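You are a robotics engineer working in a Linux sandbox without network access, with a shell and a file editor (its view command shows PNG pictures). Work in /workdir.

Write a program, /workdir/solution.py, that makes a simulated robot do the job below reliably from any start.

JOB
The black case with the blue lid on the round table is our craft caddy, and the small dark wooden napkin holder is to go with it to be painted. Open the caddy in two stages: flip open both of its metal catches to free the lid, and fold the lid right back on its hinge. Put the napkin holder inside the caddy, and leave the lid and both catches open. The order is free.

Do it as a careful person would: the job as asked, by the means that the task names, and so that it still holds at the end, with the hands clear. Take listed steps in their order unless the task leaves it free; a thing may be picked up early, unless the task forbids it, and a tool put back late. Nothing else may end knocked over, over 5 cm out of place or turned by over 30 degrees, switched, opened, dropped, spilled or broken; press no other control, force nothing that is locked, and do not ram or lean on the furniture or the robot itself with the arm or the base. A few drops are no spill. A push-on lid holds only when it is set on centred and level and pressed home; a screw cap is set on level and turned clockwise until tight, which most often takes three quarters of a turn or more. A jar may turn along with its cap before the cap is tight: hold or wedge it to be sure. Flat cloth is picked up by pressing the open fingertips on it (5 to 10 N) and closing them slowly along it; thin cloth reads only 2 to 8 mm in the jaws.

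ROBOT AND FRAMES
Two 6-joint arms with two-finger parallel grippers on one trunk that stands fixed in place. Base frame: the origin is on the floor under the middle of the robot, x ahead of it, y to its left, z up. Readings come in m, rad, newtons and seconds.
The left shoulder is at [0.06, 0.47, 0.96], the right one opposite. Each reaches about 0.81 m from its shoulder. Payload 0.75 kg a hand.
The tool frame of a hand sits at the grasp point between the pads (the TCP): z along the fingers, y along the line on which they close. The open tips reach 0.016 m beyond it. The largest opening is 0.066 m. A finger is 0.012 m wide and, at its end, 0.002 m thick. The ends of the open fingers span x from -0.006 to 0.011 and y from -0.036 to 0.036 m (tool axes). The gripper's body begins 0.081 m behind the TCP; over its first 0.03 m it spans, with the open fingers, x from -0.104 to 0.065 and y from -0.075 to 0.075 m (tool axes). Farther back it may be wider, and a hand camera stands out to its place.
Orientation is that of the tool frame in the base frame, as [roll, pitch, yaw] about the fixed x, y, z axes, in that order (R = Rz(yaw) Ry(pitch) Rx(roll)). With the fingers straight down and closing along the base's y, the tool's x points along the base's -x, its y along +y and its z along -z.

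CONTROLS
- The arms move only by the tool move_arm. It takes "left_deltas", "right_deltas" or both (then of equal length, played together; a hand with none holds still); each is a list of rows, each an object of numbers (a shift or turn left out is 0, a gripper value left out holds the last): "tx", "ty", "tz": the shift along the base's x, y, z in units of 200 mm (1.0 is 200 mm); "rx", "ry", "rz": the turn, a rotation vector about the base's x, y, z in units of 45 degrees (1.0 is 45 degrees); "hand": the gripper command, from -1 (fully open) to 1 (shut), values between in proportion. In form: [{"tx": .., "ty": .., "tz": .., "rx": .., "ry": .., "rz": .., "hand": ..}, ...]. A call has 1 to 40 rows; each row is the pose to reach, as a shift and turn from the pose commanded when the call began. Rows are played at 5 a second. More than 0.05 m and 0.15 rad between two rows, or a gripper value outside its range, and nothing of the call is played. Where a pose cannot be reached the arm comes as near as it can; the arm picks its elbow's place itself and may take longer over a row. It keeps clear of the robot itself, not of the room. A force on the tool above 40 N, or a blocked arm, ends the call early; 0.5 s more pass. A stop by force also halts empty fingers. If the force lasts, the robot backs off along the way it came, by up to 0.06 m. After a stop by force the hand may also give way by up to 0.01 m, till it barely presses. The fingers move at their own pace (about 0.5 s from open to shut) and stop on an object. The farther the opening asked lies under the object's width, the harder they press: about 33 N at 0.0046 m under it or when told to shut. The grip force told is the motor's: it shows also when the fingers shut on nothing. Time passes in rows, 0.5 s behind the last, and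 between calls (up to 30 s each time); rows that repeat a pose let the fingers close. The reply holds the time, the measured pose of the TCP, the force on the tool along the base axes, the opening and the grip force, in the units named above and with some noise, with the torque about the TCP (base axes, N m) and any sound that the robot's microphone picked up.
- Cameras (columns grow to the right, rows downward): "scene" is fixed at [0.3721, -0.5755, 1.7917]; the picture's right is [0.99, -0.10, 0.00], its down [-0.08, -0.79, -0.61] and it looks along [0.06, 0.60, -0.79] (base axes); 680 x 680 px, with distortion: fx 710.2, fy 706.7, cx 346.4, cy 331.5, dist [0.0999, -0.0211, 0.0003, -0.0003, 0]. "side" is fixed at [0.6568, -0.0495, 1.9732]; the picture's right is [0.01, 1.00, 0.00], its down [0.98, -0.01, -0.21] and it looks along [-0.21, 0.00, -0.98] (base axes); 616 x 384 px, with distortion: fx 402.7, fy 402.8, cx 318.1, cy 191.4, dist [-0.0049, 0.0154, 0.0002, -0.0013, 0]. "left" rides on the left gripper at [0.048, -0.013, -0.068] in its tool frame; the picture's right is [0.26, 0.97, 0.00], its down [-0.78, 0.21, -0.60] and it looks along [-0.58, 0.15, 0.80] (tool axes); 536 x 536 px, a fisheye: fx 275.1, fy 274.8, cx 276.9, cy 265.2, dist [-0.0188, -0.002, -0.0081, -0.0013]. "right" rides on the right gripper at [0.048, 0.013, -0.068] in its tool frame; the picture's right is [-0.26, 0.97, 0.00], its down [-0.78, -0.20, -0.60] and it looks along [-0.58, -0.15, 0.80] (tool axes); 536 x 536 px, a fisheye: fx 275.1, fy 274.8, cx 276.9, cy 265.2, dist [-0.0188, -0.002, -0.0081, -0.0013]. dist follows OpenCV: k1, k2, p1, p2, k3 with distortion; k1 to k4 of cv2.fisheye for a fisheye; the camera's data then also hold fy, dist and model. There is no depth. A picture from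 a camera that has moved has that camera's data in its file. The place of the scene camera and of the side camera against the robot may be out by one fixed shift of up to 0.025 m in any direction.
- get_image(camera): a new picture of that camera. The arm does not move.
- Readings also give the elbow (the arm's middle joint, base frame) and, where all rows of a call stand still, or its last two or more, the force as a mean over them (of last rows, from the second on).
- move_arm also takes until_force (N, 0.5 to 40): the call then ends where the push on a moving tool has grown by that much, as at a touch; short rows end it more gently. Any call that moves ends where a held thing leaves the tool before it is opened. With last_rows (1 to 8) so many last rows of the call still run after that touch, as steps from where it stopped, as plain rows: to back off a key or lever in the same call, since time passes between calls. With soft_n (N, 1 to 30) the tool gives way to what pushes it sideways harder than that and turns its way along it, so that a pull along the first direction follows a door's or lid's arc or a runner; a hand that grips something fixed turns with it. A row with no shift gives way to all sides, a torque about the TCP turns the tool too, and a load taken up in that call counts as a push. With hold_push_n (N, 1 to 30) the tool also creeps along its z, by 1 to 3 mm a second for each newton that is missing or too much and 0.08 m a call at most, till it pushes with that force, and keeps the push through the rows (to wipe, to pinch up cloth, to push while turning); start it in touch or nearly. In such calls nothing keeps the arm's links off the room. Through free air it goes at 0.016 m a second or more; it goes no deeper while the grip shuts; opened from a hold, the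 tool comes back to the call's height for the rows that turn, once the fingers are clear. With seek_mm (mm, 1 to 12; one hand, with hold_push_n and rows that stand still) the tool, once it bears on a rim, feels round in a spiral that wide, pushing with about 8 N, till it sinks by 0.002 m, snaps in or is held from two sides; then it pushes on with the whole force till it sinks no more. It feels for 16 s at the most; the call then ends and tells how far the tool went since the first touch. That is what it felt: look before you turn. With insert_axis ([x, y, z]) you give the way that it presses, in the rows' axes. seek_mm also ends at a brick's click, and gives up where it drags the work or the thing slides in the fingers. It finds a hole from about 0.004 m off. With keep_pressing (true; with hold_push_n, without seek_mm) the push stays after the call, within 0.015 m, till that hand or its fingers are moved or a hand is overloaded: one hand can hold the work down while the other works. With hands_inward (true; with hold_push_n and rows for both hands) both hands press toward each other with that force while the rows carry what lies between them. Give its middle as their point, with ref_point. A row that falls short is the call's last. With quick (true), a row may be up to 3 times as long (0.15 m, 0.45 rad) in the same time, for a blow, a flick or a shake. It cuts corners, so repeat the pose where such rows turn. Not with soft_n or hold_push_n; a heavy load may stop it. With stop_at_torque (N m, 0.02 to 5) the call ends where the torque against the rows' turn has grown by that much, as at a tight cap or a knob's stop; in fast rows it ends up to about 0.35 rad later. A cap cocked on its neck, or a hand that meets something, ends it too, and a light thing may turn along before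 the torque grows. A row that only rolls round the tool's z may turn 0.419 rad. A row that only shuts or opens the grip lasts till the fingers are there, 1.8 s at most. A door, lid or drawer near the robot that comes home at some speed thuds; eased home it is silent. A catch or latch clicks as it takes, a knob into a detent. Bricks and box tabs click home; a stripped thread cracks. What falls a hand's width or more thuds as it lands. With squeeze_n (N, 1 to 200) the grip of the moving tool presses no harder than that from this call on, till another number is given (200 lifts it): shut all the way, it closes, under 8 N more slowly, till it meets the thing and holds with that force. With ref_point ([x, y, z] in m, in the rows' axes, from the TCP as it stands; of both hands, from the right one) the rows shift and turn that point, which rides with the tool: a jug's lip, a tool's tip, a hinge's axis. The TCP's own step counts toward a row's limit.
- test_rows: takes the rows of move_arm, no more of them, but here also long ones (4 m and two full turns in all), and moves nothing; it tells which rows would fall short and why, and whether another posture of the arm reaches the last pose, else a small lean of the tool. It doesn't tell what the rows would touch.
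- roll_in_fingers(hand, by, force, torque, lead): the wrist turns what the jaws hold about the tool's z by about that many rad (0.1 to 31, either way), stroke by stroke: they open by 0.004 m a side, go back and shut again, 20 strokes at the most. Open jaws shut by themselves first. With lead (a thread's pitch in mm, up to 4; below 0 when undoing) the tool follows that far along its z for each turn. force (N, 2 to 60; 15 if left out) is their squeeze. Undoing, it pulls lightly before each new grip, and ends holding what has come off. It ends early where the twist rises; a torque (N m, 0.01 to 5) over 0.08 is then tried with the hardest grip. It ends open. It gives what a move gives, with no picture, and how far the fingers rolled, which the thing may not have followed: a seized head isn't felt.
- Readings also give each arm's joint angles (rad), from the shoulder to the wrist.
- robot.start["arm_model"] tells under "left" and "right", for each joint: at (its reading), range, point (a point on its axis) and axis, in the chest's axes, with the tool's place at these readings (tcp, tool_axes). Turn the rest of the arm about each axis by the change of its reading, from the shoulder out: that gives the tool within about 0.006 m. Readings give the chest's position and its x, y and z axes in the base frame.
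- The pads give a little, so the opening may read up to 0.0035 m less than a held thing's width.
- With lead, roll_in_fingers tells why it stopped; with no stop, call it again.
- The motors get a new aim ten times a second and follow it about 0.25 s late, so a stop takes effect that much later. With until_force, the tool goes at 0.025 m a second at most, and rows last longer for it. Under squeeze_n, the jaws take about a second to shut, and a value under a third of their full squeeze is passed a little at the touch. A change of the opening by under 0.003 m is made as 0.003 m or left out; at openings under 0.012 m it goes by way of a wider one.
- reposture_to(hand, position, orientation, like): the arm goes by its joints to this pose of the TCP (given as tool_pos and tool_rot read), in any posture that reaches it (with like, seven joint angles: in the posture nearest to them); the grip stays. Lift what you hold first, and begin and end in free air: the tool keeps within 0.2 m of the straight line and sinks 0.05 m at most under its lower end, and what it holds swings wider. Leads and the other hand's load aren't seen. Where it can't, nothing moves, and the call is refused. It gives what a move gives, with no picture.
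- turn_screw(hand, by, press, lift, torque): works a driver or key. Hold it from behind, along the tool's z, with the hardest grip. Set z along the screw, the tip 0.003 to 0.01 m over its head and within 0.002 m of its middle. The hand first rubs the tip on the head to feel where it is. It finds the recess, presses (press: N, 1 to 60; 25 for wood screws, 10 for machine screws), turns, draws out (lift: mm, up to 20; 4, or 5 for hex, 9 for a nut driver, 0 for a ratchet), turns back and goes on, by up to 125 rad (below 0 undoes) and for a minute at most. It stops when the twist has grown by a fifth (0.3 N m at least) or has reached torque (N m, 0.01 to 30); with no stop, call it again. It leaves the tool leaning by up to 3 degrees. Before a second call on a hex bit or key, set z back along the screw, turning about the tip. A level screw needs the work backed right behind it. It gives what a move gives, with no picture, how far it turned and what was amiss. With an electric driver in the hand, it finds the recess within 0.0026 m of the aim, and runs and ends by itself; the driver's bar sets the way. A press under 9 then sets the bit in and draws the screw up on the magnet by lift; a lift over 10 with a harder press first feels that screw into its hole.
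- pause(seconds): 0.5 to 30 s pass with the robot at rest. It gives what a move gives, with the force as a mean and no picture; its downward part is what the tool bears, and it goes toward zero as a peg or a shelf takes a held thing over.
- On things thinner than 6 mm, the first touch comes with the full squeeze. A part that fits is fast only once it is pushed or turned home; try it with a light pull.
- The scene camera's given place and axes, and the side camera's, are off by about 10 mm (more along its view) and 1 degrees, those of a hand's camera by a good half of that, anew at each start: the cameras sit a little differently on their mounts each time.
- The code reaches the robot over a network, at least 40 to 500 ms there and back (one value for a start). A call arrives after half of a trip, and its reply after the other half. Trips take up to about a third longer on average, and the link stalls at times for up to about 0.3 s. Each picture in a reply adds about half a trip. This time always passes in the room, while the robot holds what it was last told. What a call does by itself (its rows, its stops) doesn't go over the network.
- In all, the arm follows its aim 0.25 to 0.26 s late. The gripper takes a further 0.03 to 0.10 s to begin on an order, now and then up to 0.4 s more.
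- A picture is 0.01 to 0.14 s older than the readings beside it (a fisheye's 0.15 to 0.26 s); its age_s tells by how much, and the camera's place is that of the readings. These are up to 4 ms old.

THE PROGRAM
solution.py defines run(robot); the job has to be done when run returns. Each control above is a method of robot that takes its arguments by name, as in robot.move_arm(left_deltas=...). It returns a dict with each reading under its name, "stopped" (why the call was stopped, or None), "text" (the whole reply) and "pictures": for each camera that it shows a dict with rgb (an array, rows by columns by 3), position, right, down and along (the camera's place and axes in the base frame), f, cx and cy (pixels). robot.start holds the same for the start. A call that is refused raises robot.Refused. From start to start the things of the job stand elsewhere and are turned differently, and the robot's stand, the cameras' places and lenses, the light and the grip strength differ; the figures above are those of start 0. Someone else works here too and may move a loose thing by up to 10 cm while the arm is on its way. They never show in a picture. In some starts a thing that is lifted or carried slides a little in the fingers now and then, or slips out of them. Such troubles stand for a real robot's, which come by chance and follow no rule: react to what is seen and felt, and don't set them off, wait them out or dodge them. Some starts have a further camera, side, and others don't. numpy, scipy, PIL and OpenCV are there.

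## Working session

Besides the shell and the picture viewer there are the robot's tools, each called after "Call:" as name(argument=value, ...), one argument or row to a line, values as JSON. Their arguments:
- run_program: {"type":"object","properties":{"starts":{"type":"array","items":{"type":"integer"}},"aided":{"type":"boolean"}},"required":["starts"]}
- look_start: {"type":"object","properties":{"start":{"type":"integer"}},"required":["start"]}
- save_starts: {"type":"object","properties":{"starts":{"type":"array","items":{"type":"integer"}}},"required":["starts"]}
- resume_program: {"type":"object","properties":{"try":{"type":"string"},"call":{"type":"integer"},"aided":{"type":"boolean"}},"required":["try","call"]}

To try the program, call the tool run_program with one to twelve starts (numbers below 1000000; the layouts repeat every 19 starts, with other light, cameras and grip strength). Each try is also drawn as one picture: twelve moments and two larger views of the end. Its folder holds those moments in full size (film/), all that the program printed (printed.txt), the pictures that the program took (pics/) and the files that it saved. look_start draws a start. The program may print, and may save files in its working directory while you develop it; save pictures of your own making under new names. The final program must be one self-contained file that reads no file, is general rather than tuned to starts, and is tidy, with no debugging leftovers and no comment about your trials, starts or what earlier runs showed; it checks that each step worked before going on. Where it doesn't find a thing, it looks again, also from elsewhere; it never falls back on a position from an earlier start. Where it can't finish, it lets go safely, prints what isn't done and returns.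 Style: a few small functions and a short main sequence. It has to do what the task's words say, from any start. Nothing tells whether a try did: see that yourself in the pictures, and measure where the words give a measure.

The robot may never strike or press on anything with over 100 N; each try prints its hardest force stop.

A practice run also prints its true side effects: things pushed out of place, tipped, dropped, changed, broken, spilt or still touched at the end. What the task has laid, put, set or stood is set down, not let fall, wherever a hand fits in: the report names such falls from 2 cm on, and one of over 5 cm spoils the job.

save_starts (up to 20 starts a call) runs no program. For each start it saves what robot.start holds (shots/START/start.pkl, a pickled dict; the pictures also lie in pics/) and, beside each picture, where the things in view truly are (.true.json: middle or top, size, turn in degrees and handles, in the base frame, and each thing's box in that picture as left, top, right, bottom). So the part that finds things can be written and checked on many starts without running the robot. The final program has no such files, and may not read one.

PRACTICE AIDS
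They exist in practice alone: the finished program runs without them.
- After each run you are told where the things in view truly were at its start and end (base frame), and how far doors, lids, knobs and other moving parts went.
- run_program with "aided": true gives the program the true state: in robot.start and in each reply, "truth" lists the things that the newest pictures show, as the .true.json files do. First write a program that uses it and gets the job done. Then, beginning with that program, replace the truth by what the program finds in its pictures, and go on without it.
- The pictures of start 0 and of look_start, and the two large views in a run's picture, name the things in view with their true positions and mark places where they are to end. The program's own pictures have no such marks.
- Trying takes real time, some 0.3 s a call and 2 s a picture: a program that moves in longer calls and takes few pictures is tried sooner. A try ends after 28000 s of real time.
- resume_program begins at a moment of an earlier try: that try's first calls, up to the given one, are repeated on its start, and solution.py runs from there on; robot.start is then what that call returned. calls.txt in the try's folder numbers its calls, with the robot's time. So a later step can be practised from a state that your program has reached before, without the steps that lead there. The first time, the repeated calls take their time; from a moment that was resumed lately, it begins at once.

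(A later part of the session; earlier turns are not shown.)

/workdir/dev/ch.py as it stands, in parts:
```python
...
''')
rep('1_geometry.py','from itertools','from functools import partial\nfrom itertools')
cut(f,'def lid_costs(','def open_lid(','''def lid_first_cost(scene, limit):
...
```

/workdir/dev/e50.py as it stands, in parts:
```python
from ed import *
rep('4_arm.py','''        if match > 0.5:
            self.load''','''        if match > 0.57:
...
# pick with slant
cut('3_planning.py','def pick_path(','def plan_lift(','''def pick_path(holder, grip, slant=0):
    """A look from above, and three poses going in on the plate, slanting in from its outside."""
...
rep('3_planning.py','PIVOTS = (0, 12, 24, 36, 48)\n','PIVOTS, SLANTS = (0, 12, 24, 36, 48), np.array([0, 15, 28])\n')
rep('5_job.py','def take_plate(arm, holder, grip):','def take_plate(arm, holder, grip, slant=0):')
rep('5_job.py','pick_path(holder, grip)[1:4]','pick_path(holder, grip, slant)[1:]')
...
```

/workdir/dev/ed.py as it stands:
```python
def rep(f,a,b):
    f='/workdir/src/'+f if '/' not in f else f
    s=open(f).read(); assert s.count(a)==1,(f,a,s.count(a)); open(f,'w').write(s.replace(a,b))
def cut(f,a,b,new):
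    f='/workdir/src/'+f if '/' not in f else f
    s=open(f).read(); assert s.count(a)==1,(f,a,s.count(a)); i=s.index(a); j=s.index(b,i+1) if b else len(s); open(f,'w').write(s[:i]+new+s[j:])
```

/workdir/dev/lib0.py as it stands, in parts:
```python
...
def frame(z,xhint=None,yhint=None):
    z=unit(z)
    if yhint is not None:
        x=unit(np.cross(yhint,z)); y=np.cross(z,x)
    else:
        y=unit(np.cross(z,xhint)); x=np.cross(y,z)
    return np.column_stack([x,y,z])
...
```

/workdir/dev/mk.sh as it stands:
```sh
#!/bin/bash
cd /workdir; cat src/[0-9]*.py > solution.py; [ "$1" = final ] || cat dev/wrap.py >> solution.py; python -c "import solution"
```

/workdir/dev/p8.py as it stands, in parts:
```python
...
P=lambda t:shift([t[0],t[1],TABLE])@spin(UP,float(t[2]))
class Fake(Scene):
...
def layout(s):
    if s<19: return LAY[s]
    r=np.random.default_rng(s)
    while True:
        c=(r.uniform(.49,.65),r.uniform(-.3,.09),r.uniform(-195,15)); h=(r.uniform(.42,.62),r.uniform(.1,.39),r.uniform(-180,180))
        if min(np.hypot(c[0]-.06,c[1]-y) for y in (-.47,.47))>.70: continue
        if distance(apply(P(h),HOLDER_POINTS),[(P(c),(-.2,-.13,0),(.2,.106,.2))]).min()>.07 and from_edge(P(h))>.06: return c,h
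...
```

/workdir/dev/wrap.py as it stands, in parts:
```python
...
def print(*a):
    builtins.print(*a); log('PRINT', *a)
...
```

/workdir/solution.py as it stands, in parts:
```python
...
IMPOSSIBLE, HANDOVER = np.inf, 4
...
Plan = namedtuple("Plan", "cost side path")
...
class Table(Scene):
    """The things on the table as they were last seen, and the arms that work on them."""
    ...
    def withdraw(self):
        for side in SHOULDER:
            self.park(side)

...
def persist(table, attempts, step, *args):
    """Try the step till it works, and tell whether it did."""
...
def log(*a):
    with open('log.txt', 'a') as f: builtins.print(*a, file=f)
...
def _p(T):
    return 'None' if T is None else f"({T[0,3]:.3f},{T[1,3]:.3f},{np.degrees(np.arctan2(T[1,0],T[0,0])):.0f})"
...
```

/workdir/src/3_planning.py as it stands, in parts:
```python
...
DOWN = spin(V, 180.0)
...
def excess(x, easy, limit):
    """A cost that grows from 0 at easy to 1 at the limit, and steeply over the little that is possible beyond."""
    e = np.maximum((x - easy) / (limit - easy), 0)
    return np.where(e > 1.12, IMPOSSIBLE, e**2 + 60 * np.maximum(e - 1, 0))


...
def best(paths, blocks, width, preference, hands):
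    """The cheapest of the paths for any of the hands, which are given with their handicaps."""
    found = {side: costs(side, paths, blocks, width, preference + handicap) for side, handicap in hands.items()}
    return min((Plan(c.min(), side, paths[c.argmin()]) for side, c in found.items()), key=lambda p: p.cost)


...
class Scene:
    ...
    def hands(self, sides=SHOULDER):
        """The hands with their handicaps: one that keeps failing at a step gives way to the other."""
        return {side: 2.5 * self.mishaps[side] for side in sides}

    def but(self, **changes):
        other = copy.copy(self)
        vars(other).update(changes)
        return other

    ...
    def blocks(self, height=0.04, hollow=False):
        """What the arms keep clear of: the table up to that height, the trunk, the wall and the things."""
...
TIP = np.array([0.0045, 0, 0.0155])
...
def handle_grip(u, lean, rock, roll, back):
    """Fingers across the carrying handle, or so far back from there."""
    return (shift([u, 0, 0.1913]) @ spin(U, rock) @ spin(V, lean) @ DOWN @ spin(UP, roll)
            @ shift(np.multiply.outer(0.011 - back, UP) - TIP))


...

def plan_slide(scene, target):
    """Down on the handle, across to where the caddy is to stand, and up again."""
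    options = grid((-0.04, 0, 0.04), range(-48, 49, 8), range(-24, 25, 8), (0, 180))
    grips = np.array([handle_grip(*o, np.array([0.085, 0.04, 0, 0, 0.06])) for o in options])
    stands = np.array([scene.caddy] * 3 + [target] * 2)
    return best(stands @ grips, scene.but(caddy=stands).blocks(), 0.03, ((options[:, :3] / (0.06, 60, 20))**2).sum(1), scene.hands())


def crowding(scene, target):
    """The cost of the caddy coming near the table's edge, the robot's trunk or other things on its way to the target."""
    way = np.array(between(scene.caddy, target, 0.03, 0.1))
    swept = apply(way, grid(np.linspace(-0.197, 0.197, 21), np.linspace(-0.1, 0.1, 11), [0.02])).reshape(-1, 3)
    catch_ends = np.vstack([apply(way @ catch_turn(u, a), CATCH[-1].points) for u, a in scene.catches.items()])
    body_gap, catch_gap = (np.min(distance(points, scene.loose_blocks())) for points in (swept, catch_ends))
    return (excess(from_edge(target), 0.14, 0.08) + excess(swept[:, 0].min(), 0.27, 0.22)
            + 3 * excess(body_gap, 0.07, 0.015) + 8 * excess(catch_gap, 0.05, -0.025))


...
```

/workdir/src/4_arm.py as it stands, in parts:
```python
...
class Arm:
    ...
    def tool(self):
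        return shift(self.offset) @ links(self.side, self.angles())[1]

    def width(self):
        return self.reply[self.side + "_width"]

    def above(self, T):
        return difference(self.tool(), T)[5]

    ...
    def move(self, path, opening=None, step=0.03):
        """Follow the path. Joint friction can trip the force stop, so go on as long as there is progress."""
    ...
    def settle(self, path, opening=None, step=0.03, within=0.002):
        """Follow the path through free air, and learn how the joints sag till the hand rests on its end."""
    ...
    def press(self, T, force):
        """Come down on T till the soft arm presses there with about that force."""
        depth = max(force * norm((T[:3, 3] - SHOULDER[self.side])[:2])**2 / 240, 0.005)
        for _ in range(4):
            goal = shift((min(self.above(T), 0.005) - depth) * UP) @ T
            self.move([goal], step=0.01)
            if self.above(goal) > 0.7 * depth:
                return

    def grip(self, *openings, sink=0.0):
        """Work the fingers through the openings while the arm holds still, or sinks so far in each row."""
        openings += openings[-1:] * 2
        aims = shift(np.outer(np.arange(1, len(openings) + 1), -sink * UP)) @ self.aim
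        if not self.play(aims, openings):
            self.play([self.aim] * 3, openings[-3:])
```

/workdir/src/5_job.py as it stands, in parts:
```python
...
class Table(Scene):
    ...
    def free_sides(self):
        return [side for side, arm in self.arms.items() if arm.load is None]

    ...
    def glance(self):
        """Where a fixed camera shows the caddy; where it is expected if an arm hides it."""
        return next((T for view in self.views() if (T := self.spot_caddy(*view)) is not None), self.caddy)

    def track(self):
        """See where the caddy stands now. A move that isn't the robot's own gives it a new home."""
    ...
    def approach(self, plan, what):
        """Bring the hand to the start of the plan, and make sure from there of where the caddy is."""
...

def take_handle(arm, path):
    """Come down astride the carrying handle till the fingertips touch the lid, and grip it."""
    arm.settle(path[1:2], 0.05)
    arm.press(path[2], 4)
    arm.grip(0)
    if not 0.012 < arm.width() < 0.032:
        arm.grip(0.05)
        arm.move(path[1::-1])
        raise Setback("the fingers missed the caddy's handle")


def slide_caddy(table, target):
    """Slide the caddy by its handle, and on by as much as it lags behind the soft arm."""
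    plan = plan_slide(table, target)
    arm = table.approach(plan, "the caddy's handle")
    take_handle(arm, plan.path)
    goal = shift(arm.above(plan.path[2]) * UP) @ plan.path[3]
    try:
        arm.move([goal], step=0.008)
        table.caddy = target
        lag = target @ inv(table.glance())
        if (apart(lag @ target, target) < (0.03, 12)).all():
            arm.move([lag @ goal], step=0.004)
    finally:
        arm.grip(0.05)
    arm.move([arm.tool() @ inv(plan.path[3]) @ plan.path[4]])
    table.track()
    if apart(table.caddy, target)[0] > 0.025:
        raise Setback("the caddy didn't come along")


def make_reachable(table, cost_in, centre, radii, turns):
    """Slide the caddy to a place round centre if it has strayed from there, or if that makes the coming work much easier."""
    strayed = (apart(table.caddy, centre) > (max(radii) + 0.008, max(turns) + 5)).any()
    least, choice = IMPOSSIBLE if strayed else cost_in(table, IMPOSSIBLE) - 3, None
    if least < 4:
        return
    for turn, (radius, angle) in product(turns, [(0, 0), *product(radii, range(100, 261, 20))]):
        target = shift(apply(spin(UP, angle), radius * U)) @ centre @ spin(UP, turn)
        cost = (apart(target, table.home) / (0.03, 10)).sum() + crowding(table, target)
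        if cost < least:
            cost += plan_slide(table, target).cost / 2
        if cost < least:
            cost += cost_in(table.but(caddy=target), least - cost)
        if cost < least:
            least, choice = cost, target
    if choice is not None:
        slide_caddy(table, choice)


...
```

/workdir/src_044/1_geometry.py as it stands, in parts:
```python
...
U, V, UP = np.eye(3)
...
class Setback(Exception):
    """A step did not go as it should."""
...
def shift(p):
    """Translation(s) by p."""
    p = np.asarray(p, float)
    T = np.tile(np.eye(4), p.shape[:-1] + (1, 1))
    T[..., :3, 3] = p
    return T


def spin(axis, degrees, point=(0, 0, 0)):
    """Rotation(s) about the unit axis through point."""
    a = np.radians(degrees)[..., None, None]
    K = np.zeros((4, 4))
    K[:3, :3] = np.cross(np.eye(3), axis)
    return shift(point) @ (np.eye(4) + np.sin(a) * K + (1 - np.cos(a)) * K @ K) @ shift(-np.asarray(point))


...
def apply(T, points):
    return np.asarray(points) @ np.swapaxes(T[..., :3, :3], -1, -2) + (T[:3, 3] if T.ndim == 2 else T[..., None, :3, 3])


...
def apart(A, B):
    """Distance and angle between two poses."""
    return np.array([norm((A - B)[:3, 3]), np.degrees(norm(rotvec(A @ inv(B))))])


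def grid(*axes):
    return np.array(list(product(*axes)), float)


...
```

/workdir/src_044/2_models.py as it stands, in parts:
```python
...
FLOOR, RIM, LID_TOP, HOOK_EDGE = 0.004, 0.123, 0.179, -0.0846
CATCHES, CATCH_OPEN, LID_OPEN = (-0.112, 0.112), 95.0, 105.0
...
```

```bash
cd /workdir/dev; cat > e51.py <<'E'
from ed import *
cut('3_planning.py','def plan_slide(','def crowding(','''def plan_hold(scene, target, holds, width, preference):
    """The best of the holds: three poses that lead onto the caddy, and two that leave it once it stands at the target."""
    stands = np.array([scene.caddy] * 3 + [target] * 2)
    return best(stands @ holds, scene.but(caddy=stands).blocks(0.02), width, preference, scene.hands(scene.free_sides()))


def plan_haul(scene, target):
    """Sliding the caddy by its handle."""
    options = grid((-0.04, 0, 0.04), range(-48, 49, 8), range(-24, 25, 8), (0, 180))
    holds = np.array([handle_grip(*o, np.array([0.085, 0.04, 0, 0, 0.06])) for o in options])
    return plan_hold(scene, target, holds, 0.03, ((options[:, :3] / (0.06, 60, 20))**2).sum(1))


def plan_drag(scene, target):
    """Sliding the caddy with the open fingertips pressed on its lid."""
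    u, v, z, around, lean, roll = grid(np.linspace(-0.12, 0.12, 7), (-0.05, 0.05), [LID_TOP], range(0, 360, 20), (0, 20, 32, 44), (0, 180)).T
    spots, way = np.column_stack([u, v, z]), heading(scene.caddy, target)
    tips = shift(spots) @ spin(UP, around) @ spin(V, lean) @ DOWN @ spin(UP, roll) @ shift(-TIP)
    holds = shift(np.outer((0.04, 0.02, 0, 0, 0.05), UP)) @ tips[:, None] @ shift(np.outer((-0.05, 0, 0, 0, -0.02), UP))
    return plan_hold(scene, target, holds, 0.04, 3 + (np.cross(spots, way)[:, 2] / 0.04)**2 + (lean / 60)**2)


def plan_shove(scene, target):
    """Sliding the caddy with the shut fingertips against the wall that faces away from the target."""
    way = heading(scene.caddy, target)
    shares = np.abs(way) / (0.197, 0.101, 1)
    height, yaw, pitch, roll = grid((0.06, 0.09), range(-60, 61, 15), range(15, 61, 15), (0, 90, 180, 270)).T
    tips = (shift(np.outer(height, UP) - way / shares.max()) @ spin(UP, yaw + np.degrees(np.arctan2(way[1], way[0])))
            @ spin(V, 90 + pitch) @ spin(UP, roll) @ shift(-TIP))
    holds = shift(np.outer((0.06, 0, 0, 0, 0.02), UP)) @ tips[:, None] @ shift(np.outer((-0.07, -0.03, 0, 0, -0.05), UP))
    askew = np.degrees(np.arccos(abs(way[shares.argmax()])))
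    return plan_hold(scene, target, holds, 0, 3 + 2 * excess(askew, 10, 35) + (yaw / 50)**2 + (pitch / 60)**2)


''')
rep('1_geometry.py','def grid(','''def heading(A, B):
    """The direction in which B lies from A, in A's frame."""
    way = apply(inv(A), B[:3, 3]) + 1e-9
    return way / norm(way)


def grid(''')
cut('5_job.py','def take_handle(','def make_reachable(','''def take_handle(arm, path):
    """Come down astride the carrying handle till the fingertips touch the lid, and grip it."""
    arm.settle(path[1:2], 0.05)
    arm.press(path[2], 4)
    arm.grip(0)
    if not 0.012 < arm.width() < 0.032:
        arm.grip(0.05)
        arm.move(path[1::-1])
        raise Setback("the fingers missed the caddy's handle")
    return arm.above(path[2])


def press_lid(arm, path):
    arm.settle(path[1:2], 0.04, within=0.004)
    return arm.press(path[2], 10)


def touch_wall(arm, path):
    arm.settle(path[1:2], 0, within=0.004)
    return 0


def plan_slide(scene, target):
    """The easiest way to slide the caddy: a plan, and a function that takes hold and tells how much higher to aim."""
    ways = [(plan_shove, touch_wall)] + [(plan_haul, take_handle), (plan_drag, press_lid)] * (scene.lid == 0)
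    return min(((plan(scene, target), take_hold) for plan, take_hold in ways), key=lambda p: p[0].cost)


def slide_caddy(table, target):
    """Slide the caddy to the target, and on by as much as it lags behind the soft arm."""
    plan, take_hold = plan_slide(table, target)
    arm = table.approach(plan, "the caddy")
    start, goal, clear = shift(take_hold(arm, plan.path) * UP) @ plan.path[2:]
    try:
        arm.move([start, goal], step=0.008)
        table.caddy = target
        lag = target @ inv(table.glance())
        if (apart(lag @ target, target) < (0.03, 12)).all():
            arm.move([goal, lag @ goal], step=0.004)
    finally:
        if take_hold is take_handle:
            arm.grip(0.05)
    arm.move([arm.tool() @ inv(goal) @ clear])
    table.track()
    if apart(table.caddy, target)[0] > 0.025:
        raise Setback("the caddy didn't come along")


''')
rep('5_job.py','plan_slide(table, target).cost / 2','plan_slide(table, target)[0].cost / 2')
rep('4_arm.py','''with about that force."""''','''with about that force. Returns how far above T it aims."""''')
rep('4_arm.py','''            goal = shift((min(self.above(T), 0.005) - depth) * UP) @ T
            self.move([goal], step=0.01)
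            if self.above(goal) > 0.7 * depth:
                return
''','''            height = min(self.above(T), 0.005) - depth
            self.move([shift(height * UP) @ T], step=0.01)
            if self.above(T) - height > 0.7 * depth:
                break
        return height
''')
E
./py e51.py; cat > t51.py <<'E'
from p8 import *
import time
for s in [104,105,131,148,153,154,140,17,5,2,3,6,8]:
    c,h=layout(s); t=Fake(); t.caddy=t.home=P(c); t.holder=P(h)
    print(s,np.round(c,2),np.round(h,2))
    for a in range(140,281,20):
        T=shift(apply(spin(UP,float(a)),0.08*U))@t.caddy
        t0=time.time()
        ps=[f(t,T) for f in (plan_haul,plan_drag,plan_shove)]+[plan_shove(t.but(caddy=T,lid=LID_OPEN,catches=dict.fromkeys(CATCHES,95.)),t.home)]
        print('  ',a,' '.join(f'{p.cost:5.1f}{p.side[0]}' for p in ps),f'crowd {crowding(t,T):.1f}', f'{time.time()-t0:.1f}s')
E
./py t51.py
```

```text
104 [  0.62  -0.08 -76.94] [   0.47    0.3  -158.23]
   140   infl   4.1r   infl   infl crowd 0.0 0.1s
   160   infl   4.0r   infl   8.1r crowd 0.0 0.2s
   180   infl   3.7r   infl   3.8r crowd 0.0 0.2s
   200   infl   3.6r   infl   3.3r crowd 0.0 0.2s
   220   infl   3.8r   infl   5.1r crowd 0.0 0.2s
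   240   infl   3.7r   infl   infl crowd 0.0 0.1s
   260   infl   3.5r   4.5l   3.6r crowd 0.0 0.2s
   280   infl   4.7r   3.2l   3.5r crowd 0.0 0.1s
105 [  0.63  -0.09 -66.44] [ 0.48  0.26 84.12]
   140   infl   4.3r   infl   4.2l crowd 0.1 0.2s
   160   infl   3.8r   infl   infl crowd 0.0 0.1s
   180   infl   3.9r   infl   5.1r crowd 0.0 0.2s
   200   infl   3.7r   infl   3.7r crowd 0.0 0.2s
   220   infl   3.8r   infl   3.9r crowd 0.0 0.2s
   240   infl   3.7r   infl  15.0r crowd 0.0 0.2s
   260   infl   3.6r   infl   infl crowd 0.0 0.1s
   280   infl   3.8r   3.7l   4.2r crowd 0.0 0.1s
131 [  0.63  -0.07 -61.69] [ 0.6   0.33 71.22]
   140   infl   4.6r   infl   3.7l crowd 0.0 0.2s
   160   infl   4.1r   infl   infl crowd 0.0 0.1s
   180   infl   4.1r   infl   6.4r crowd 0.0 0.2s
   200   infl   3.9r   infl   4.0r crowd 0.0 0.2s
   220   infl   3.9r   infl   3.8r crowd 0.0 0.2s
   240   infl   3.9r   infl   6.2r crowd 0.0 0.2s
   260   infl   3.8r   infl   infl crowd 0.0 0.1s
   280   infl   3.8r   3.6l   5.1r crowd 0.0 0.1s
148 [  0.59  -0.09 -39.88] [  0.55   0.21 159.9 ]
   140   infl   5.1r   infl   3.4l crowd 0.0 0.2s
   160   infl   3.6r   infl   3.9l crowd 0.0 0.2s
   180   infl   3.6r   infl   infl crowd 0.0 0.1s
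   200   infl   3.6r   infl   6.0r crowd 0.0 0.2s
   220   infl   3.6r   infl   3.5r crowd 0.0 0.2s
   240   infl   3.6r   infl   3.9r crowd 0.0 0.2s
   260   infl   3.6r   infl   6.4r crowd 0.0 0.2s
   280   infl   3.6r   infl   infl crowd 0.0 0.1s
153 [ 6.4000e-01 -9.0000e-02 -1.7169e+02] [  0.59   0.21 161.97]
   140   2.6r   4.9r   infl   infl crowd 0.0 0.1s
   160   2.6r   3.8r   infl   infl crowd 0.0 0.1s
   180   2.6r   4.4r   infl   3.2r crowd 0.0 0.2s
   200   2.6r   3.7r   infl   3.3r crowd 0.0 0.2s
   220   2.6r   3.6r   infl   infl crowd 0.0 0.1s
   240   2.6r   3.8r   infl   infl crowd 0.0 0.1s
   260   2.6r   4.1r   8.0l   infl crowd 0.0 0.2s
   280   2.6r   4.9r   infl   infl crowd 0.0 0.1s
154 [ 6.3000e-01 -1.3000e-01 -1.9486e+02] [  0.59   0.32 -95.2 ]
   140   2.5r   3.8r   infl   4.0l crowd 0.0 0.2s
   160   2.5r   4.7r   infl   3.2l crowd 0.0 0.2s
   180   2.5r   3.5r   infl   3.3r crowd 0.0 0.2s
   200   2.5r   3.4r   infl   infl crowd 0.0 0.1s
   220   2.5r   3.5r   infl   infl crowd 0.0 0.2s
   240   2.5r   3.7r   infl   infl crowd 0.0 0.2s
   260   2.5r   3.6r   infl   infl crowd 0.0 0.2s
   280   2.5r   3.9r   infl   infl crowd 0.0 0.1s
140 [  0.6   -0.06 -46.51] [ 0.46  0.28 21.14]
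   140  20.4l   4.4l   infl   3.5l crowd 0.7 0.2s
   160  20.4l   3.6r   infl   4.4l crowd 0.1 0.2s
   180  20.4l   3.6r   infl   infl crowd 0.0 0.1s
   200  20.4l   3.7r   infl   4.6r crowd 0.0 0.2s
   220  20.4l   3.6r   infl   3.5r crowd 0.0 0.2s
   240   infl   3.7r   infl   4.4r crowd 0.0 0.2s
   260   infl   3.6r   infl  21.9r crowd 0.0 0.1s
   280   infl   3.7r   infl   infl crowd 0.0 0.1s
17 [ 5.90e-01  2.00e-02 -1.72e+02] [  0.49   0.25 178.  ]
   140   4.9l   4.1l   infl   infl crowd 0.2 0.1s
   160   4.9l   3.6l   infl   infl crowd 0.0 0.1s
   180   4.9l   4.2l   infl   3.6l crowd 0.0 0.2s
   200   4.9l   3.9r   infl   3.3r crowd 0.0 0.2s
   220   5.2l   3.7r   infl   infl crowd 0.0 0.1s
   240   5.2r   4.4r   infl   infl crowd 0.0 0.2s
   260   5.2r   4.8r   4.2l   infl crowd 0.0 0.2s
   280   5.2r   5.5r   3.9l   infl crowd 0.0 0.2s
5 [ 5.20e-01  6.00e-02 -1.76e+02] [ 0.48  0.3  37.  ]
   140   1.2l   3.3l   infl   infl crowd 0.7 0.2s
   160   1.2l   3.2l   infl   4.3l crowd 0.4 0.2s
   180   1.2l   4.2l   infl   3.6l crowd 0.5 0.3s
   200   1.2l   3.6r   infl   3.8r crowd 0.4 0.3s
   220   1.5l   3.6r   infl   infl crowd 0.1 0.2s
   240   2.2l   3.7r   5.9l   infl crowd 0.0 0.2s
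   260   3.2l   3.7l   3.6l   infl crowd 0.0 0.2s
   280   4.2l   4.3l   3.6l   infl crowd 0.0 0.2s
2 [ 5.00e-01 -1.00e-02 -1.59e+02] [   0.52    0.27 -104.  ]
   140   1.1r   3.6l   5.7r   5.4l crowd 8.9 0.3s
   160   0.9r   3.5l   infl   infl crowd inf 0.2s
   180   0.9r   3.3r   infl   4.1r crowd inf 0.3s
   200   0.9r   4.7r   infl   3.6r crowd inf 0.3s
   220   0.9r   3.2r   infl   4.0r crowd 7.3 0.2s
   240   0.9r   3.4r   infl   infl crowd 0.5 0.2s
   260   0.9r   3.4r   5.8l   infl crowd 0.0 0.3s
   280   0.9r   3.8r   3.5l   infl crowd 0.0 0.2s
3 [  0.64  -0.14 -12.  ] [  0.55   0.18 -88.  ]
   140   2.1r   3.8r   infl   infl crowd 0.0 0.1s
   160   2.1r   4.4r   infl   3.1r crowd 0.0 0.2s
   180   2.1r   3.6r   infl   3.3r crowd 0.0 0.2s
   200   2.1r   3.3r   infl   infl crowd 0.0 0.1s
   220   2.1r   3.7r   infl   infl crowd 0.0 0.1s
   240   2.1r   3.9r   infl   3.6r crowd 0.0 0.2s
   260   2.1r   3.8r   infl   3.1r crowd 0.0 0.2s
   280   2.1r   4.1r   infl   4.3r crowd 0.0 0.1s
6 [  0.65  -0.2  -41.  ] [ 0.54  0.29 60.  ]
   140   4.1r   4.7r   infl   3.2l crowd 0.0 0.2s
   160   4.1r   3.3r   infl   3.5r crowd 0.0 0.2s
   180   4.1r   3.5r   infl   infl crowd 0.0 0.1s
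   200   4.1r   3.6r   infl   5.4r crowd 0.0 0.2s
   220   4.1r   3.6r   infl   3.3r crowd 0.0 0.2s
   240   4.1r   3.6r   infl   3.4r crowd 0.0 0.2s
   260   4.1r   3.6r   infl   7.0r crowd 0.0 0.2s
   280   4.1r   3.7r   infl   infl crowd 0.0 0.1s
8 [   0.64   -0.14 -115.  ] [  0.62   0.2  -10.  ]
   140   1.9r   4.5r   infl   3.6r crowd 0.5 0.2s
   160   1.9r   4.2r   infl   3.6r crowd 0.0 0.2s
   180   1.9r   3.9r   infl   6.4r crowd 0.0 0.2s
   200   1.9r   3.6r   infl   infl crowd 0.0 0.1s
   220   1.9r   3.3r   infl   4.1r crowd 0.0 0.2s
   240   1.9r   4.3r   infl   3.1r crowd 0.0 0.2s
   260   1.9r   3.8r   infl   3.2r crowd 0.0 0.2s
   280   1.9r   4.2r   infl   infl crowd 0.0 0.1s
```

```bash
cd /workdir; dev/mk.sh; cat > dev/x_drag.py <<'E'

def _run(robot):
    global plan_haul, plan_shove, plan_drag
    table = Table(robot)
    persist(table, 3, look_over)
    never = lambda s, t: Plan(IMPOSSIBLE, 'left', None)
    haul, shove, drag = plan_haul, plan_shove, plan_drag
    def go(table, attempt, target):
        log('TARGET', _p(target), 'from', _p(table.caddy)); table.track(); slide_caddy(table, target)
    for prefer in (200, 250):
        plan_haul, plan_shove, plan_drag = never, never, drag
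        opts = []
        for a in range(140, 281, 10):
            T = shift(apply(spin(UP, float(a)), 0.1 * U)) @ table.caddy
            opts.append((crowding(table, T) + shove(table.but(caddy=T), table.caddy).cost + abs(a - prefer) / 15, a, T))
        c, a, T = min(opts, key=lambda o: o[0]); back = table.caddy
        log('DRAG', a, c)
        persist(table, 1, go, T)
        plan_haul, plan_shove, plan_drag = never, shove, never
        log('SHOVE', heading(table.caddy, back))
        persist(table, 1, go, shift((back - table.caddy)[:3, 3]) @ table.caddy)
    table.withdraw()
E
cat dev/x_drag.py >> solution.py; cat dev/lg.sh
```

```text
#!/bin/bash
# lg.sh folder [mid|all]
if [ "$2" = all ]; then cat $1/log.txt; elif [ "$2" = mid ]; then grep -v "    ~" $1/log.txt; else grep -vE "^ +(~|\.[lr] .*[0-9] ?$|eye)" $1/log.txt; fi | sed -E 's/ +/ /g' | cut -c1-170
```

Call:
run_program(
  starts=[93,6,8,3],
  aided=true,
)

```text
start 93: the program ran to its end; ended at 123 s after 59 calls; force stops 0; side effects: none; picture: runs/044_start93/film.png
truly, at the start (base frame, m): left catch of the tool box middle [0.684, 0.144, 0.987], turned to -0.0 degrees (shut 0.0, open 95.0); right catch of the tool box middle [0.462, 0.111, 0.987], turned to -0.0 degrees (shut 0.0, open 95.0); tool box lid middle [0.589, 0.018, 0.997], turned to -0.0 degrees (shut 0.0, open 105.0); napkin holder middle [0.491, 0.253, 0.867], turned 178.0 degrees; tool box middle [0.589, 0.017, 0.891], turned -172.0 degrees; blue reel of thread middle [0.5, -0.429, 0.85], turned 90.0 degrees; table window left curtain middle [0.603, 0.716, 1.288], slid to 0.0 (shut 0.0, open 0.2)
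truly, at the end (base frame, m): left catch of the tool box middle [0.685, 0.146, 0.987], turned to -0.0 degrees (shut 0.0, open 95.0); right catch of the tool box middle [0.463, 0.112, 0.987], turned to -0.0 degrees (shut 0.0, open 95.0); tool box lid middle [0.591, 0.019, 0.997], turned to -0.0 degrees (shut 0.0, open 105.0); napkin holder middle [0.491, 0.253, 0.867], turned 178.0 degrees; tool box middle [0.591, 0.018, 0.891], turned -171.0 degrees; table window left curtain middle [0.603, 0.716, 1.288], slid to 0.0 (shut 0.0, open 0.2)
truly, parts that move: left catch of the tool box turns from 0 (shut) to 95 (open) degrees: -0 at the start, -0 to -0 on the way, -0 at the end; right catch of the tool box turns from 0 (shut) to 95 (open) degrees: -0 at the start, -0 to -0 on the way, -0 at the end; tool box lid turns from 0 (shut) to 105 (open) degrees: -0 at the start, -0 to -0 on the way, -0 at the end; table window left curtain slides from 0 (shut) to 200 (open) mm: 0 at the start, 0 to 0 on the way, 0 at the end
Setback: the caddy didn't come along.
Setback: the caddy didn't come along.

start 6: the program ran to its end; ended at 74 s after 45 calls; force stops 0; side effects: none; picture: runs/044_start6/film.png
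truly, at the start (base frame, m): left catch of the tool box middle [0.491, -0.206, 0.987], turned to -0.0 degrees (shut 0.0, open 95.0); right catch of the tool box middle [0.66, -0.353, 0.987], turned to -0.0 degrees (shut 0.0, open 95.0); tool box lid middle [0.648, -0.196, 0.997], turned to -0.0 degrees (shut 0.0, open 105.0); napkin holder middle [0.544, 0.286, 0.867], turned 60.0 degrees; tool box middle [0.649, -0.195, 0.891], turned -41.0 degrees; blue reel of thread middle [0.55, -0.484, 0.85], turned 90.0 degrees
truly, at the end (base frame, m): left catch of the tool box middle [0.493, -0.207, 0.987], turned to -0.0 degrees (shut 0.0, open 95.0); right catch of the tool box middle [0.663, -0.352, 0.987], turned to -0.0 degrees (shut 0.0, open 95.0); tool box lid middle [0.65, -0.195, 0.997], turned to -0.0 degrees (shut 0.0, open 105.0); napkin holder middle [0.544, 0.286, 0.867], turned 60.0 degrees; tool box middle [0.651, -0.194, 0.891], turned -40.0 degrees
truly, parts that move: left catch of the tool box turns from 0 (shut) to 95 (open) degrees: -0 at the start, -0 to -0 on the way, -0 at the end; right catch of the tool box turns from 0 (shut) to 95 (open) degrees: -0 at the start, -0 to -0 on the way, -0 at the end; tool box lid turns from 0 (shut) to 105 (open) degrees: -0 at the start, -0 to -0 on the way, -0 at the end
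Setback: the caddy didn't come along.
Setback: the caddy is out of reach.
Setback: the caddy didn't come along.

start 8: the program ran to its end; ended at 96 s after 47 calls; force stops 0; side effects: none; picture: runs/044_start8/film.png
truly, at the start (base frame, m): left catch of the tool box middle [0.588, 0.008, 0.987], turned to -0.0 degrees (shut 0.0, open 95.0); right catch of the tool box middle [0.492, -0.195, 0.987], turned to -0.0 degrees (shut 0.0, open 95.0); tool box lid middle [0.64, -0.141, 0.997], turned to -0.0 degrees (shut 0.0, open 105.0); napkin holder middle [0.617, 0.196, 0.867], turned -10.0 degrees; tool box middle [0.641, -0.141, 0.891], turned -115.0 degrees; blue reel of thread middle [0.55, -0.471, 0.85], turned 90.0 degrees
truly, at the end (base frame, m): left catch of the tool box middle [0.588, 0.007, 0.987], turned to -0.0 degrees (shut 0.0, open 95.0); right catch of the tool box middle [0.492, -0.195, 0.987], turned to -0.0 degrees (shut 0.0, open 95.0); tool box lid middle [0.64, -0.141, 0.997], turned to -0.0 degrees (shut 0.0, open 105.0); napkin holder middle [0.617, 0.196, 0.867], turned -10.0 degrees; tool box middle [0.641, -0.142, 0.891], turned -115.0 degrees
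truly, parts that move: left catch of the tool box turns from 0 (shut) to 95 (open) degrees: -0 at the start, -0 to -0 on the way, -0 at the end; right catch of the tool box turns from 0 (shut) to 95 (open) degrees: -0 at the start, -0 to -0 on the way, -0 at the end; tool box lid turns from 0 (shut) to 105 (open) degrees: -0 at the start, -0 to -0 on the way, -0 at the end
Setback: the caddy didn't come along.
Setback: the caddy is out of reach.
Setback: the caddy didn't come along.

start 3: the program ran to its end; ended at 74 s after 46 calls; force stops 0; side effects: none; picture: runs/044_start3/film.png
truly, at the start (base frame, m): left catch of the tool box middle [0.504, -0.229, 0.987], turned to -0.0 degrees (shut 0.0, open 95.0); right catch of the tool box middle [0.723, -0.277, 0.987], turned to -0.0 degrees (shut 0.0, open 95.0); tool box lid middle [0.637, -0.145, 0.997], turned to -0.0 degrees (shut 0.0, open 105.0); napkin holder middle [0.549, 0.182, 0.867], turned -88.0 degrees; tool box middle [0.637, -0.144, 0.891], turned -12.0 degrees
truly, at the end (base frame, m): left catch of the tool box middle [0.504, -0.242, 0.987], turned to -0.0 degrees (shut 0.0, open 95.0); right catch of the tool box middle [0.722, -0.292, 0.987], turned to -0.0 degrees (shut 0.0, open 95.0); tool box lid middle [0.637, -0.159, 0.997], turned to -0.0 degrees (shut 0.0, open 105.0); napkin holder middle [0.549, 0.182, 0.867], turned -88.0 degrees; tool box middle [0.637, -0.158, 0.891], turned -13.0 degrees
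truly, parts that move: left catch of the tool box turns from 0 (shut) to 95 (open) degrees: -0 at the start, -0 to -0 on the way, -0 at the end; right catch of the tool box turns from 0 (shut) to 95 (open) degrees: -0 at the start, -0 to -0 on the way, -0 at the end; tool box lid turns from 0 (shut) to 105 (open) degrees: -0 at the start, -0 to -0 on the way, -0 at the end
Setback: the caddy didn't come along.
Setback: the caddy is out of reach.
Setback: the caddy didn't come along.
```

```bash
cd /workdir; dev/lg.sh runs/044_start8 mid | sed 's/nap\[.*//' | sed -n 8,80p; dev/lg.sh runs/044_start93 mid | sed 's/nap\[.*//' | sed -n 8,80p
```

```text
 register r #9 m0.86 new[ 8 -23 -4][ 0.1 1.2 -0.9] z[-0.4 0.1 0.2 -0.1 0.6 0.8]
 survey (0.642,-0.144,-116) ['scene', 'side'] [array([ 537., -466.]), array([ 534., -466.])] TRUE -0 -0 -0 too[0.641, -0.141, 0.891]-115.0/0 
 holder m0.81 (0.622,0.194,169) z0.830 TRUE -0 -0 -0 too[0.641, -0.141, 0.891]-115.0/0 
DRAG 170 5.175505216913683
TARGET (0.544,-0.127,-116) from (0.642,-0.144,-116)
 track m0.92 (0.642,-0.144,-116) away 0 TRUE -0 -0 -0 too[0.641, -0.141, 0.891]-115.0/0 
== slide_caddy #11
 plan the caddy right cost 4.1 z [-0.35 0.6 -0.72] d0.526
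 .r #13 n61 tip[ 56 -80 254] F[18 16 6] w65.9 d0.526 
 register r #15 m0.90 new[1 1 0][1.2 0.7 0.3] z[-0.4 0.2 0.1 0.7 0.5 0.7]
 .r #16 n4 tip[ 41 -50 197] F[-4 -2 3] w40.0 d0.522 
 .r #17 n4 tip[ 38 -48 182] F[ 8 6 14] w40.0 d0.514 
 pressed 10 above 3.2 tip[ 38 -48 182] F[ 8 6 14];
 .r #18 n16 tip[ 67 -146 171] F[14 14 -1] w40.0 d0.457 
 .r #20 n4 tip[ 50 -63 234] F[ 2 0 -10] w40.0 d0.476 
 track m0.91 (0.643,-0.144,-116) away 0 TRUE -0 -0 -0 too[0.641, -0.141, 0.891]-115.0/0 
PRINT Setback: the caddy didn't come along.
SHOVE [ 0.9 -0.4 0. ]
TARGET (0.642,-0.144,-116) from (0.643,-0.144,-116)
 track m0.92 (0.643,-0.144,-116) away 0 TRUE -0 -0 -0 too[0.641, -0.141, 0.891]-115.0/0 
== slide_caddy #22
 plan the caddy left cost inf z [ 0.01 -0.97 -0.26] d1.175
PRINT Setback: the caddy is out of reach.
DRAG 260 6.811619100422894
TARGET (0.625,-0.242,-116) from (0.643,-0.144,-116)
 track m0.91 (0.643,-0.144,-116) away 0 TRUE -0 -0 -0 too[0.641, -0.141, 0.891]-115.0/0 
== slide_caddy #23
 plan the caddy right cost 3.8 z [-0.65 0.24 -0.72] d0.524
 .r #24 n5 tip[ 78 -158 252] F[ 2 0 -10] w40.0 d0.486 
 .r #26 n76 tip[153 39 258] F[-19 -4 -6] w65.9 d0.523 
 register r #28 m0.95 new[-1 -1 -3][-0.4 0.2 -0.1] z[-0.4 0.2 0.2 0.5 0.5 0.8]
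 .r #29 n4 tip[119 49 200] F[-20 -6 -3] w40.0 d0.525 
 .r #30 n5 tip[117 53 181] F[12 2 14] w40.0 d0.514 
 pressed 10 above 2.4 tip[117 53 181] F[12 2 14];
 .r #31 n16 tip[217 77 174] F[17 1 3] w40.0 d0.488 
 .r #33 n4 tip[135 45 238] F[ -1 2 -10] w40.0 d0.509 
 track m0.92 (0.642,-0.145,-116) away 1 TRUE -0 -0 -0 too[0.641, -0.142, 0.891]-115.0/0 
PRINT Setback: the caddy didn't come along.
SHOVE [-1. -0.2 0. ]
TARGET (0.643,-0.144,-116) from (0.642,-0.145,-116)
 track m0.92 (0.642,-0.145,-116) away 1 TRUE -0 -0 -0 too[0.641, -0.142, 0.891]-115.0/0 
== slide_caddy #35
 plan the caddy right cost 3.3 z [-0.84 -0.22 -0.5 ] d0.535
 .r #36 n13 tip[232 67 237] F[-20 4 -8] w40.0 d0.528 
 .r #37 n37 tip[255 68 188] F[ 4 -1 6] w65.9 d0.537 
 register r #39 m0.77 new[2 3 1][ 0.4 -0.5 -0.5] z[-0.6 0.2 0.3 0.7 0.3 0.5]
 .r #40 n4 tip[221 59 107] F[ 4 -1 5] w0.0 d0.516 
 .r #41 n6 tip[201 54 87] F[-6 -4 5] w0.0 d0.515 
 .r #43 n4 tip[202 54 87] F[ 9 -4 -6] w0.0 d0.515 
 .r #44 n4 tip[244 64 127] F[ 0 2 -9] w0.0 d0.520 
 track m0.92 (0.642,-0.145,-116) away 1 TRUE -0 -0 -0 too[0.641, -0.142, 0.891]-115.0/0 
 .r #46 n5 tip[284 18 231] F[22 -5 4] w0.0 d0.499 
 .r #47 n21 tip[ 451 -183 453] F[ 3 -2 -9] w65.9 d0.520 
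END TRUE -0 -0 -0 too[0.641, -0.142, 0.891]-115.0/0 
 register l #9 m0.81 new[ 6 12 4][-0. -1.4 -1. ] z[-0.2 -0.2 -0.3 -0.3 -0.1 1.3]
 survey (0.583,0.010,-172) ['scene', 'side'] [array([ 484., -425.]), array([ 489., -409.])] TRUE -0 -0 -0 too[0.589, 0.017, 0.891]-172.0/0 
 holder m0.80 (0.485,0.247,-3) z0.830 TRUE -0 -0 -0 too[0.589, 0.017, 0.891]-172.0/0 
DRAG 200 3.6628041625974466
TARGET (0.489,-0.025,-172) from (0.583,0.010,-172)
 track m0.69 (0.583,0.010,-172) away 0 TRUE -0 -0 -0 too[0.589, 0.017, 0.891]-172.0/0 
== slide_caddy #11
 plan the caddy right cost 3.9 z [-0.41 -0.34 -0.85] d0.547
 .l #12 n25 tip[ 233 -498 450] F[ 3 2 -1] w66.0 d0.516 
 .r #13 n19 tip[139 67 259] F[-13 -15 -8] w66.0 d0.546 
 register r #15 m0.90 new[-4 -8 -5][-0.7 -0.1 -1.4] z[-0. -0.2 0.5 -1.1 0.3 1.2]
 .r #16 n4 tip[120 51 194] F[-3 -4 3] w40.0 d0.544 
 .r #17 n2 tip[120 49 198] F[19 18 7] w40.0 d0.543 
 .r #18 n4 tip[119 49 180] F[ 9 8 16] w40.0 d0.533 
 pressed 10 above 1.3 tip[119 49 180] F[ 9 8 16];
 .r #19 n16 tip[217 71 173] F[12 13 2] w40.0 d0.453 
 .r #21 n4 tip[129 56 243] F[ 2 0 -8] w40.0 d0.482 
 track m0.90 (0.579,0.008,-172) away 4 TRUE -0 -0 -0 too[0.586, 0.015, 0.891]-171.0/0 
PRINT Setback: the caddy didn't come along.
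SHOVE [-0.9 -0.4 0. ]
TARGET (0.583,0.010,-172) from (0.579,0.008,-172)
 track m0.90 (0.579,0.008,-172) away 4 TRUE -0 -0 -0 too[0.586, 0.015, 0.891]-171.0/0 
== slide_caddy #23
 plan the caddy right cost 3.7 z [-0.9 -0.35 -0.26] d0.313
 .r #24 n14 tip[225 140 220] F[ 8 13 5] w40.0 d0.418 
 .r #26 n45 tip[261 99 174] F[ -6 -11 2] w66.0 d0.278 
 register r #28 m0.86 new[2 1 7][ 0.7 -0.4 -0.5] z[-0. -0.4 0.3 -1.1 0.7 1.4]
 .r #29 n5 tip[225 89 96] F[ -6 -10 6] w0.0 d0.288 
 .r #30 n6 tip[195 73 91] F[-11 -10 7] w0.0 d0.318 
 .r #32 n3 tip[201 77 90] F[ 6 12 -8] w0.0 d0.315 
 .r #33 n3 tip[245 93 124] F[ 7 11 -9] w0.0 d0.279 
 track m0.90 (0.585,0.011,-172) away 2 TRUE -0 -0 -0 too[0.591, 0.018, 0.891]-171.0/0 
DRAG 260 3.9555884683057654
TARGET (0.568,-0.088,-172) from (0.585,0.011,-172)
 track m0.90 (0.585,0.011,-172) away 2 TRUE -0 -0 -0 too[0.591, 0.018, 0.891]-171.0/0 
== slide_caddy #35
 plan the caddy right cost 4.5 z [-0.53 -0.45 -0.72] d0.555
 .r #36 n5 tip[239 91 171] F[ 0 0 -11] w0.0 d0.301 
 .r #38 n66 tip[ 67 73 251] F[-16 -13 -7] w66.0 d0.554 
 register r #40 m0.71 new[ 0 -1 -5][ 0.1 -0.1 -0.1] z[-0. -0.5 0.4 -1.1 0.7 1.4]
 .r #41 n4 tip[ 41 49 198] F[-19 -14 -6] w40.0 d0.562 
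 .r #42 n5 tip[ 38 48 182] F[10 7 15] w40.0 d0.549 
 pressed 10 above 3.4 tip[ 38 48 182] F[10 7 15];
 .r #43 n16 tip[ 73 143 166] F[19 11 2] w40.0 d0.483 
 .r #45 n4 tip[ 54 54 233] F[ 0 2 -9] w40.0 d0.502 
 track m0.89 (0.584,0.008,-171) away 1 TRUE -0 -0 -0 too[0.59, 0.016, 0.891]-171.0/0 
PRINT Setback: the caddy didn't come along.
SHOVE [-0.6 -0.8 0. ]
TARGET (0.585,0.011,-171) from (0.584,0.008,-171)
 track m0.89 (0.584,0.008,-171) away 1 TRUE -0 -0 -0 too[0.59, 0.016, 0.891]-171.0/0 
== slide_caddy #47
 plan the caddy right cost 16.3 z [-0.37 -0.89 -0.26] d0.451
 .r #48 n5 tip[ 89 149 236] F[-8 -4 -2] w40.0 d0.502 
 .r #49 n33 tip[102 162 167] F[2 1 5] w66.0 d0.432 
 register r #51 m0.63 new[0 1 1][-0.3 0. 0.3] z[ 0.1 -0.5 0.6 -1.3 0.7 1.5]
 .r #52 n4 tip[ 89 128 97] F[-14 -6 4] w0.0 d0.438 
 .r #53 n6 tip[ 73 104 90] F[-15 -11 4] w0.0 d0.456 
 .r #55 n4 tip[ 74 106 90] F[-17 -10 5] w0.0 d0.457 
 .r #56 n3 tip[ 93 151 124] F[16 6 -7] w0.0 d0.433 
 track m0.90 (0.585,0.011,-171) away 2 TRUE -0 -0 -0 too[0.591, 0.018, 0.891]-171.0/0 
 .r #58 n9 tip[159 195 267] F[ 2 3 -7] w0.0 d0.467 
 .r #59 n17 tip[373 430 457] F[ 2 -3 -10] w65.6 d0.526 
END TRUE -0 -0 -0 too[0.591, 0.018, 0.891]-171.0/0 
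```

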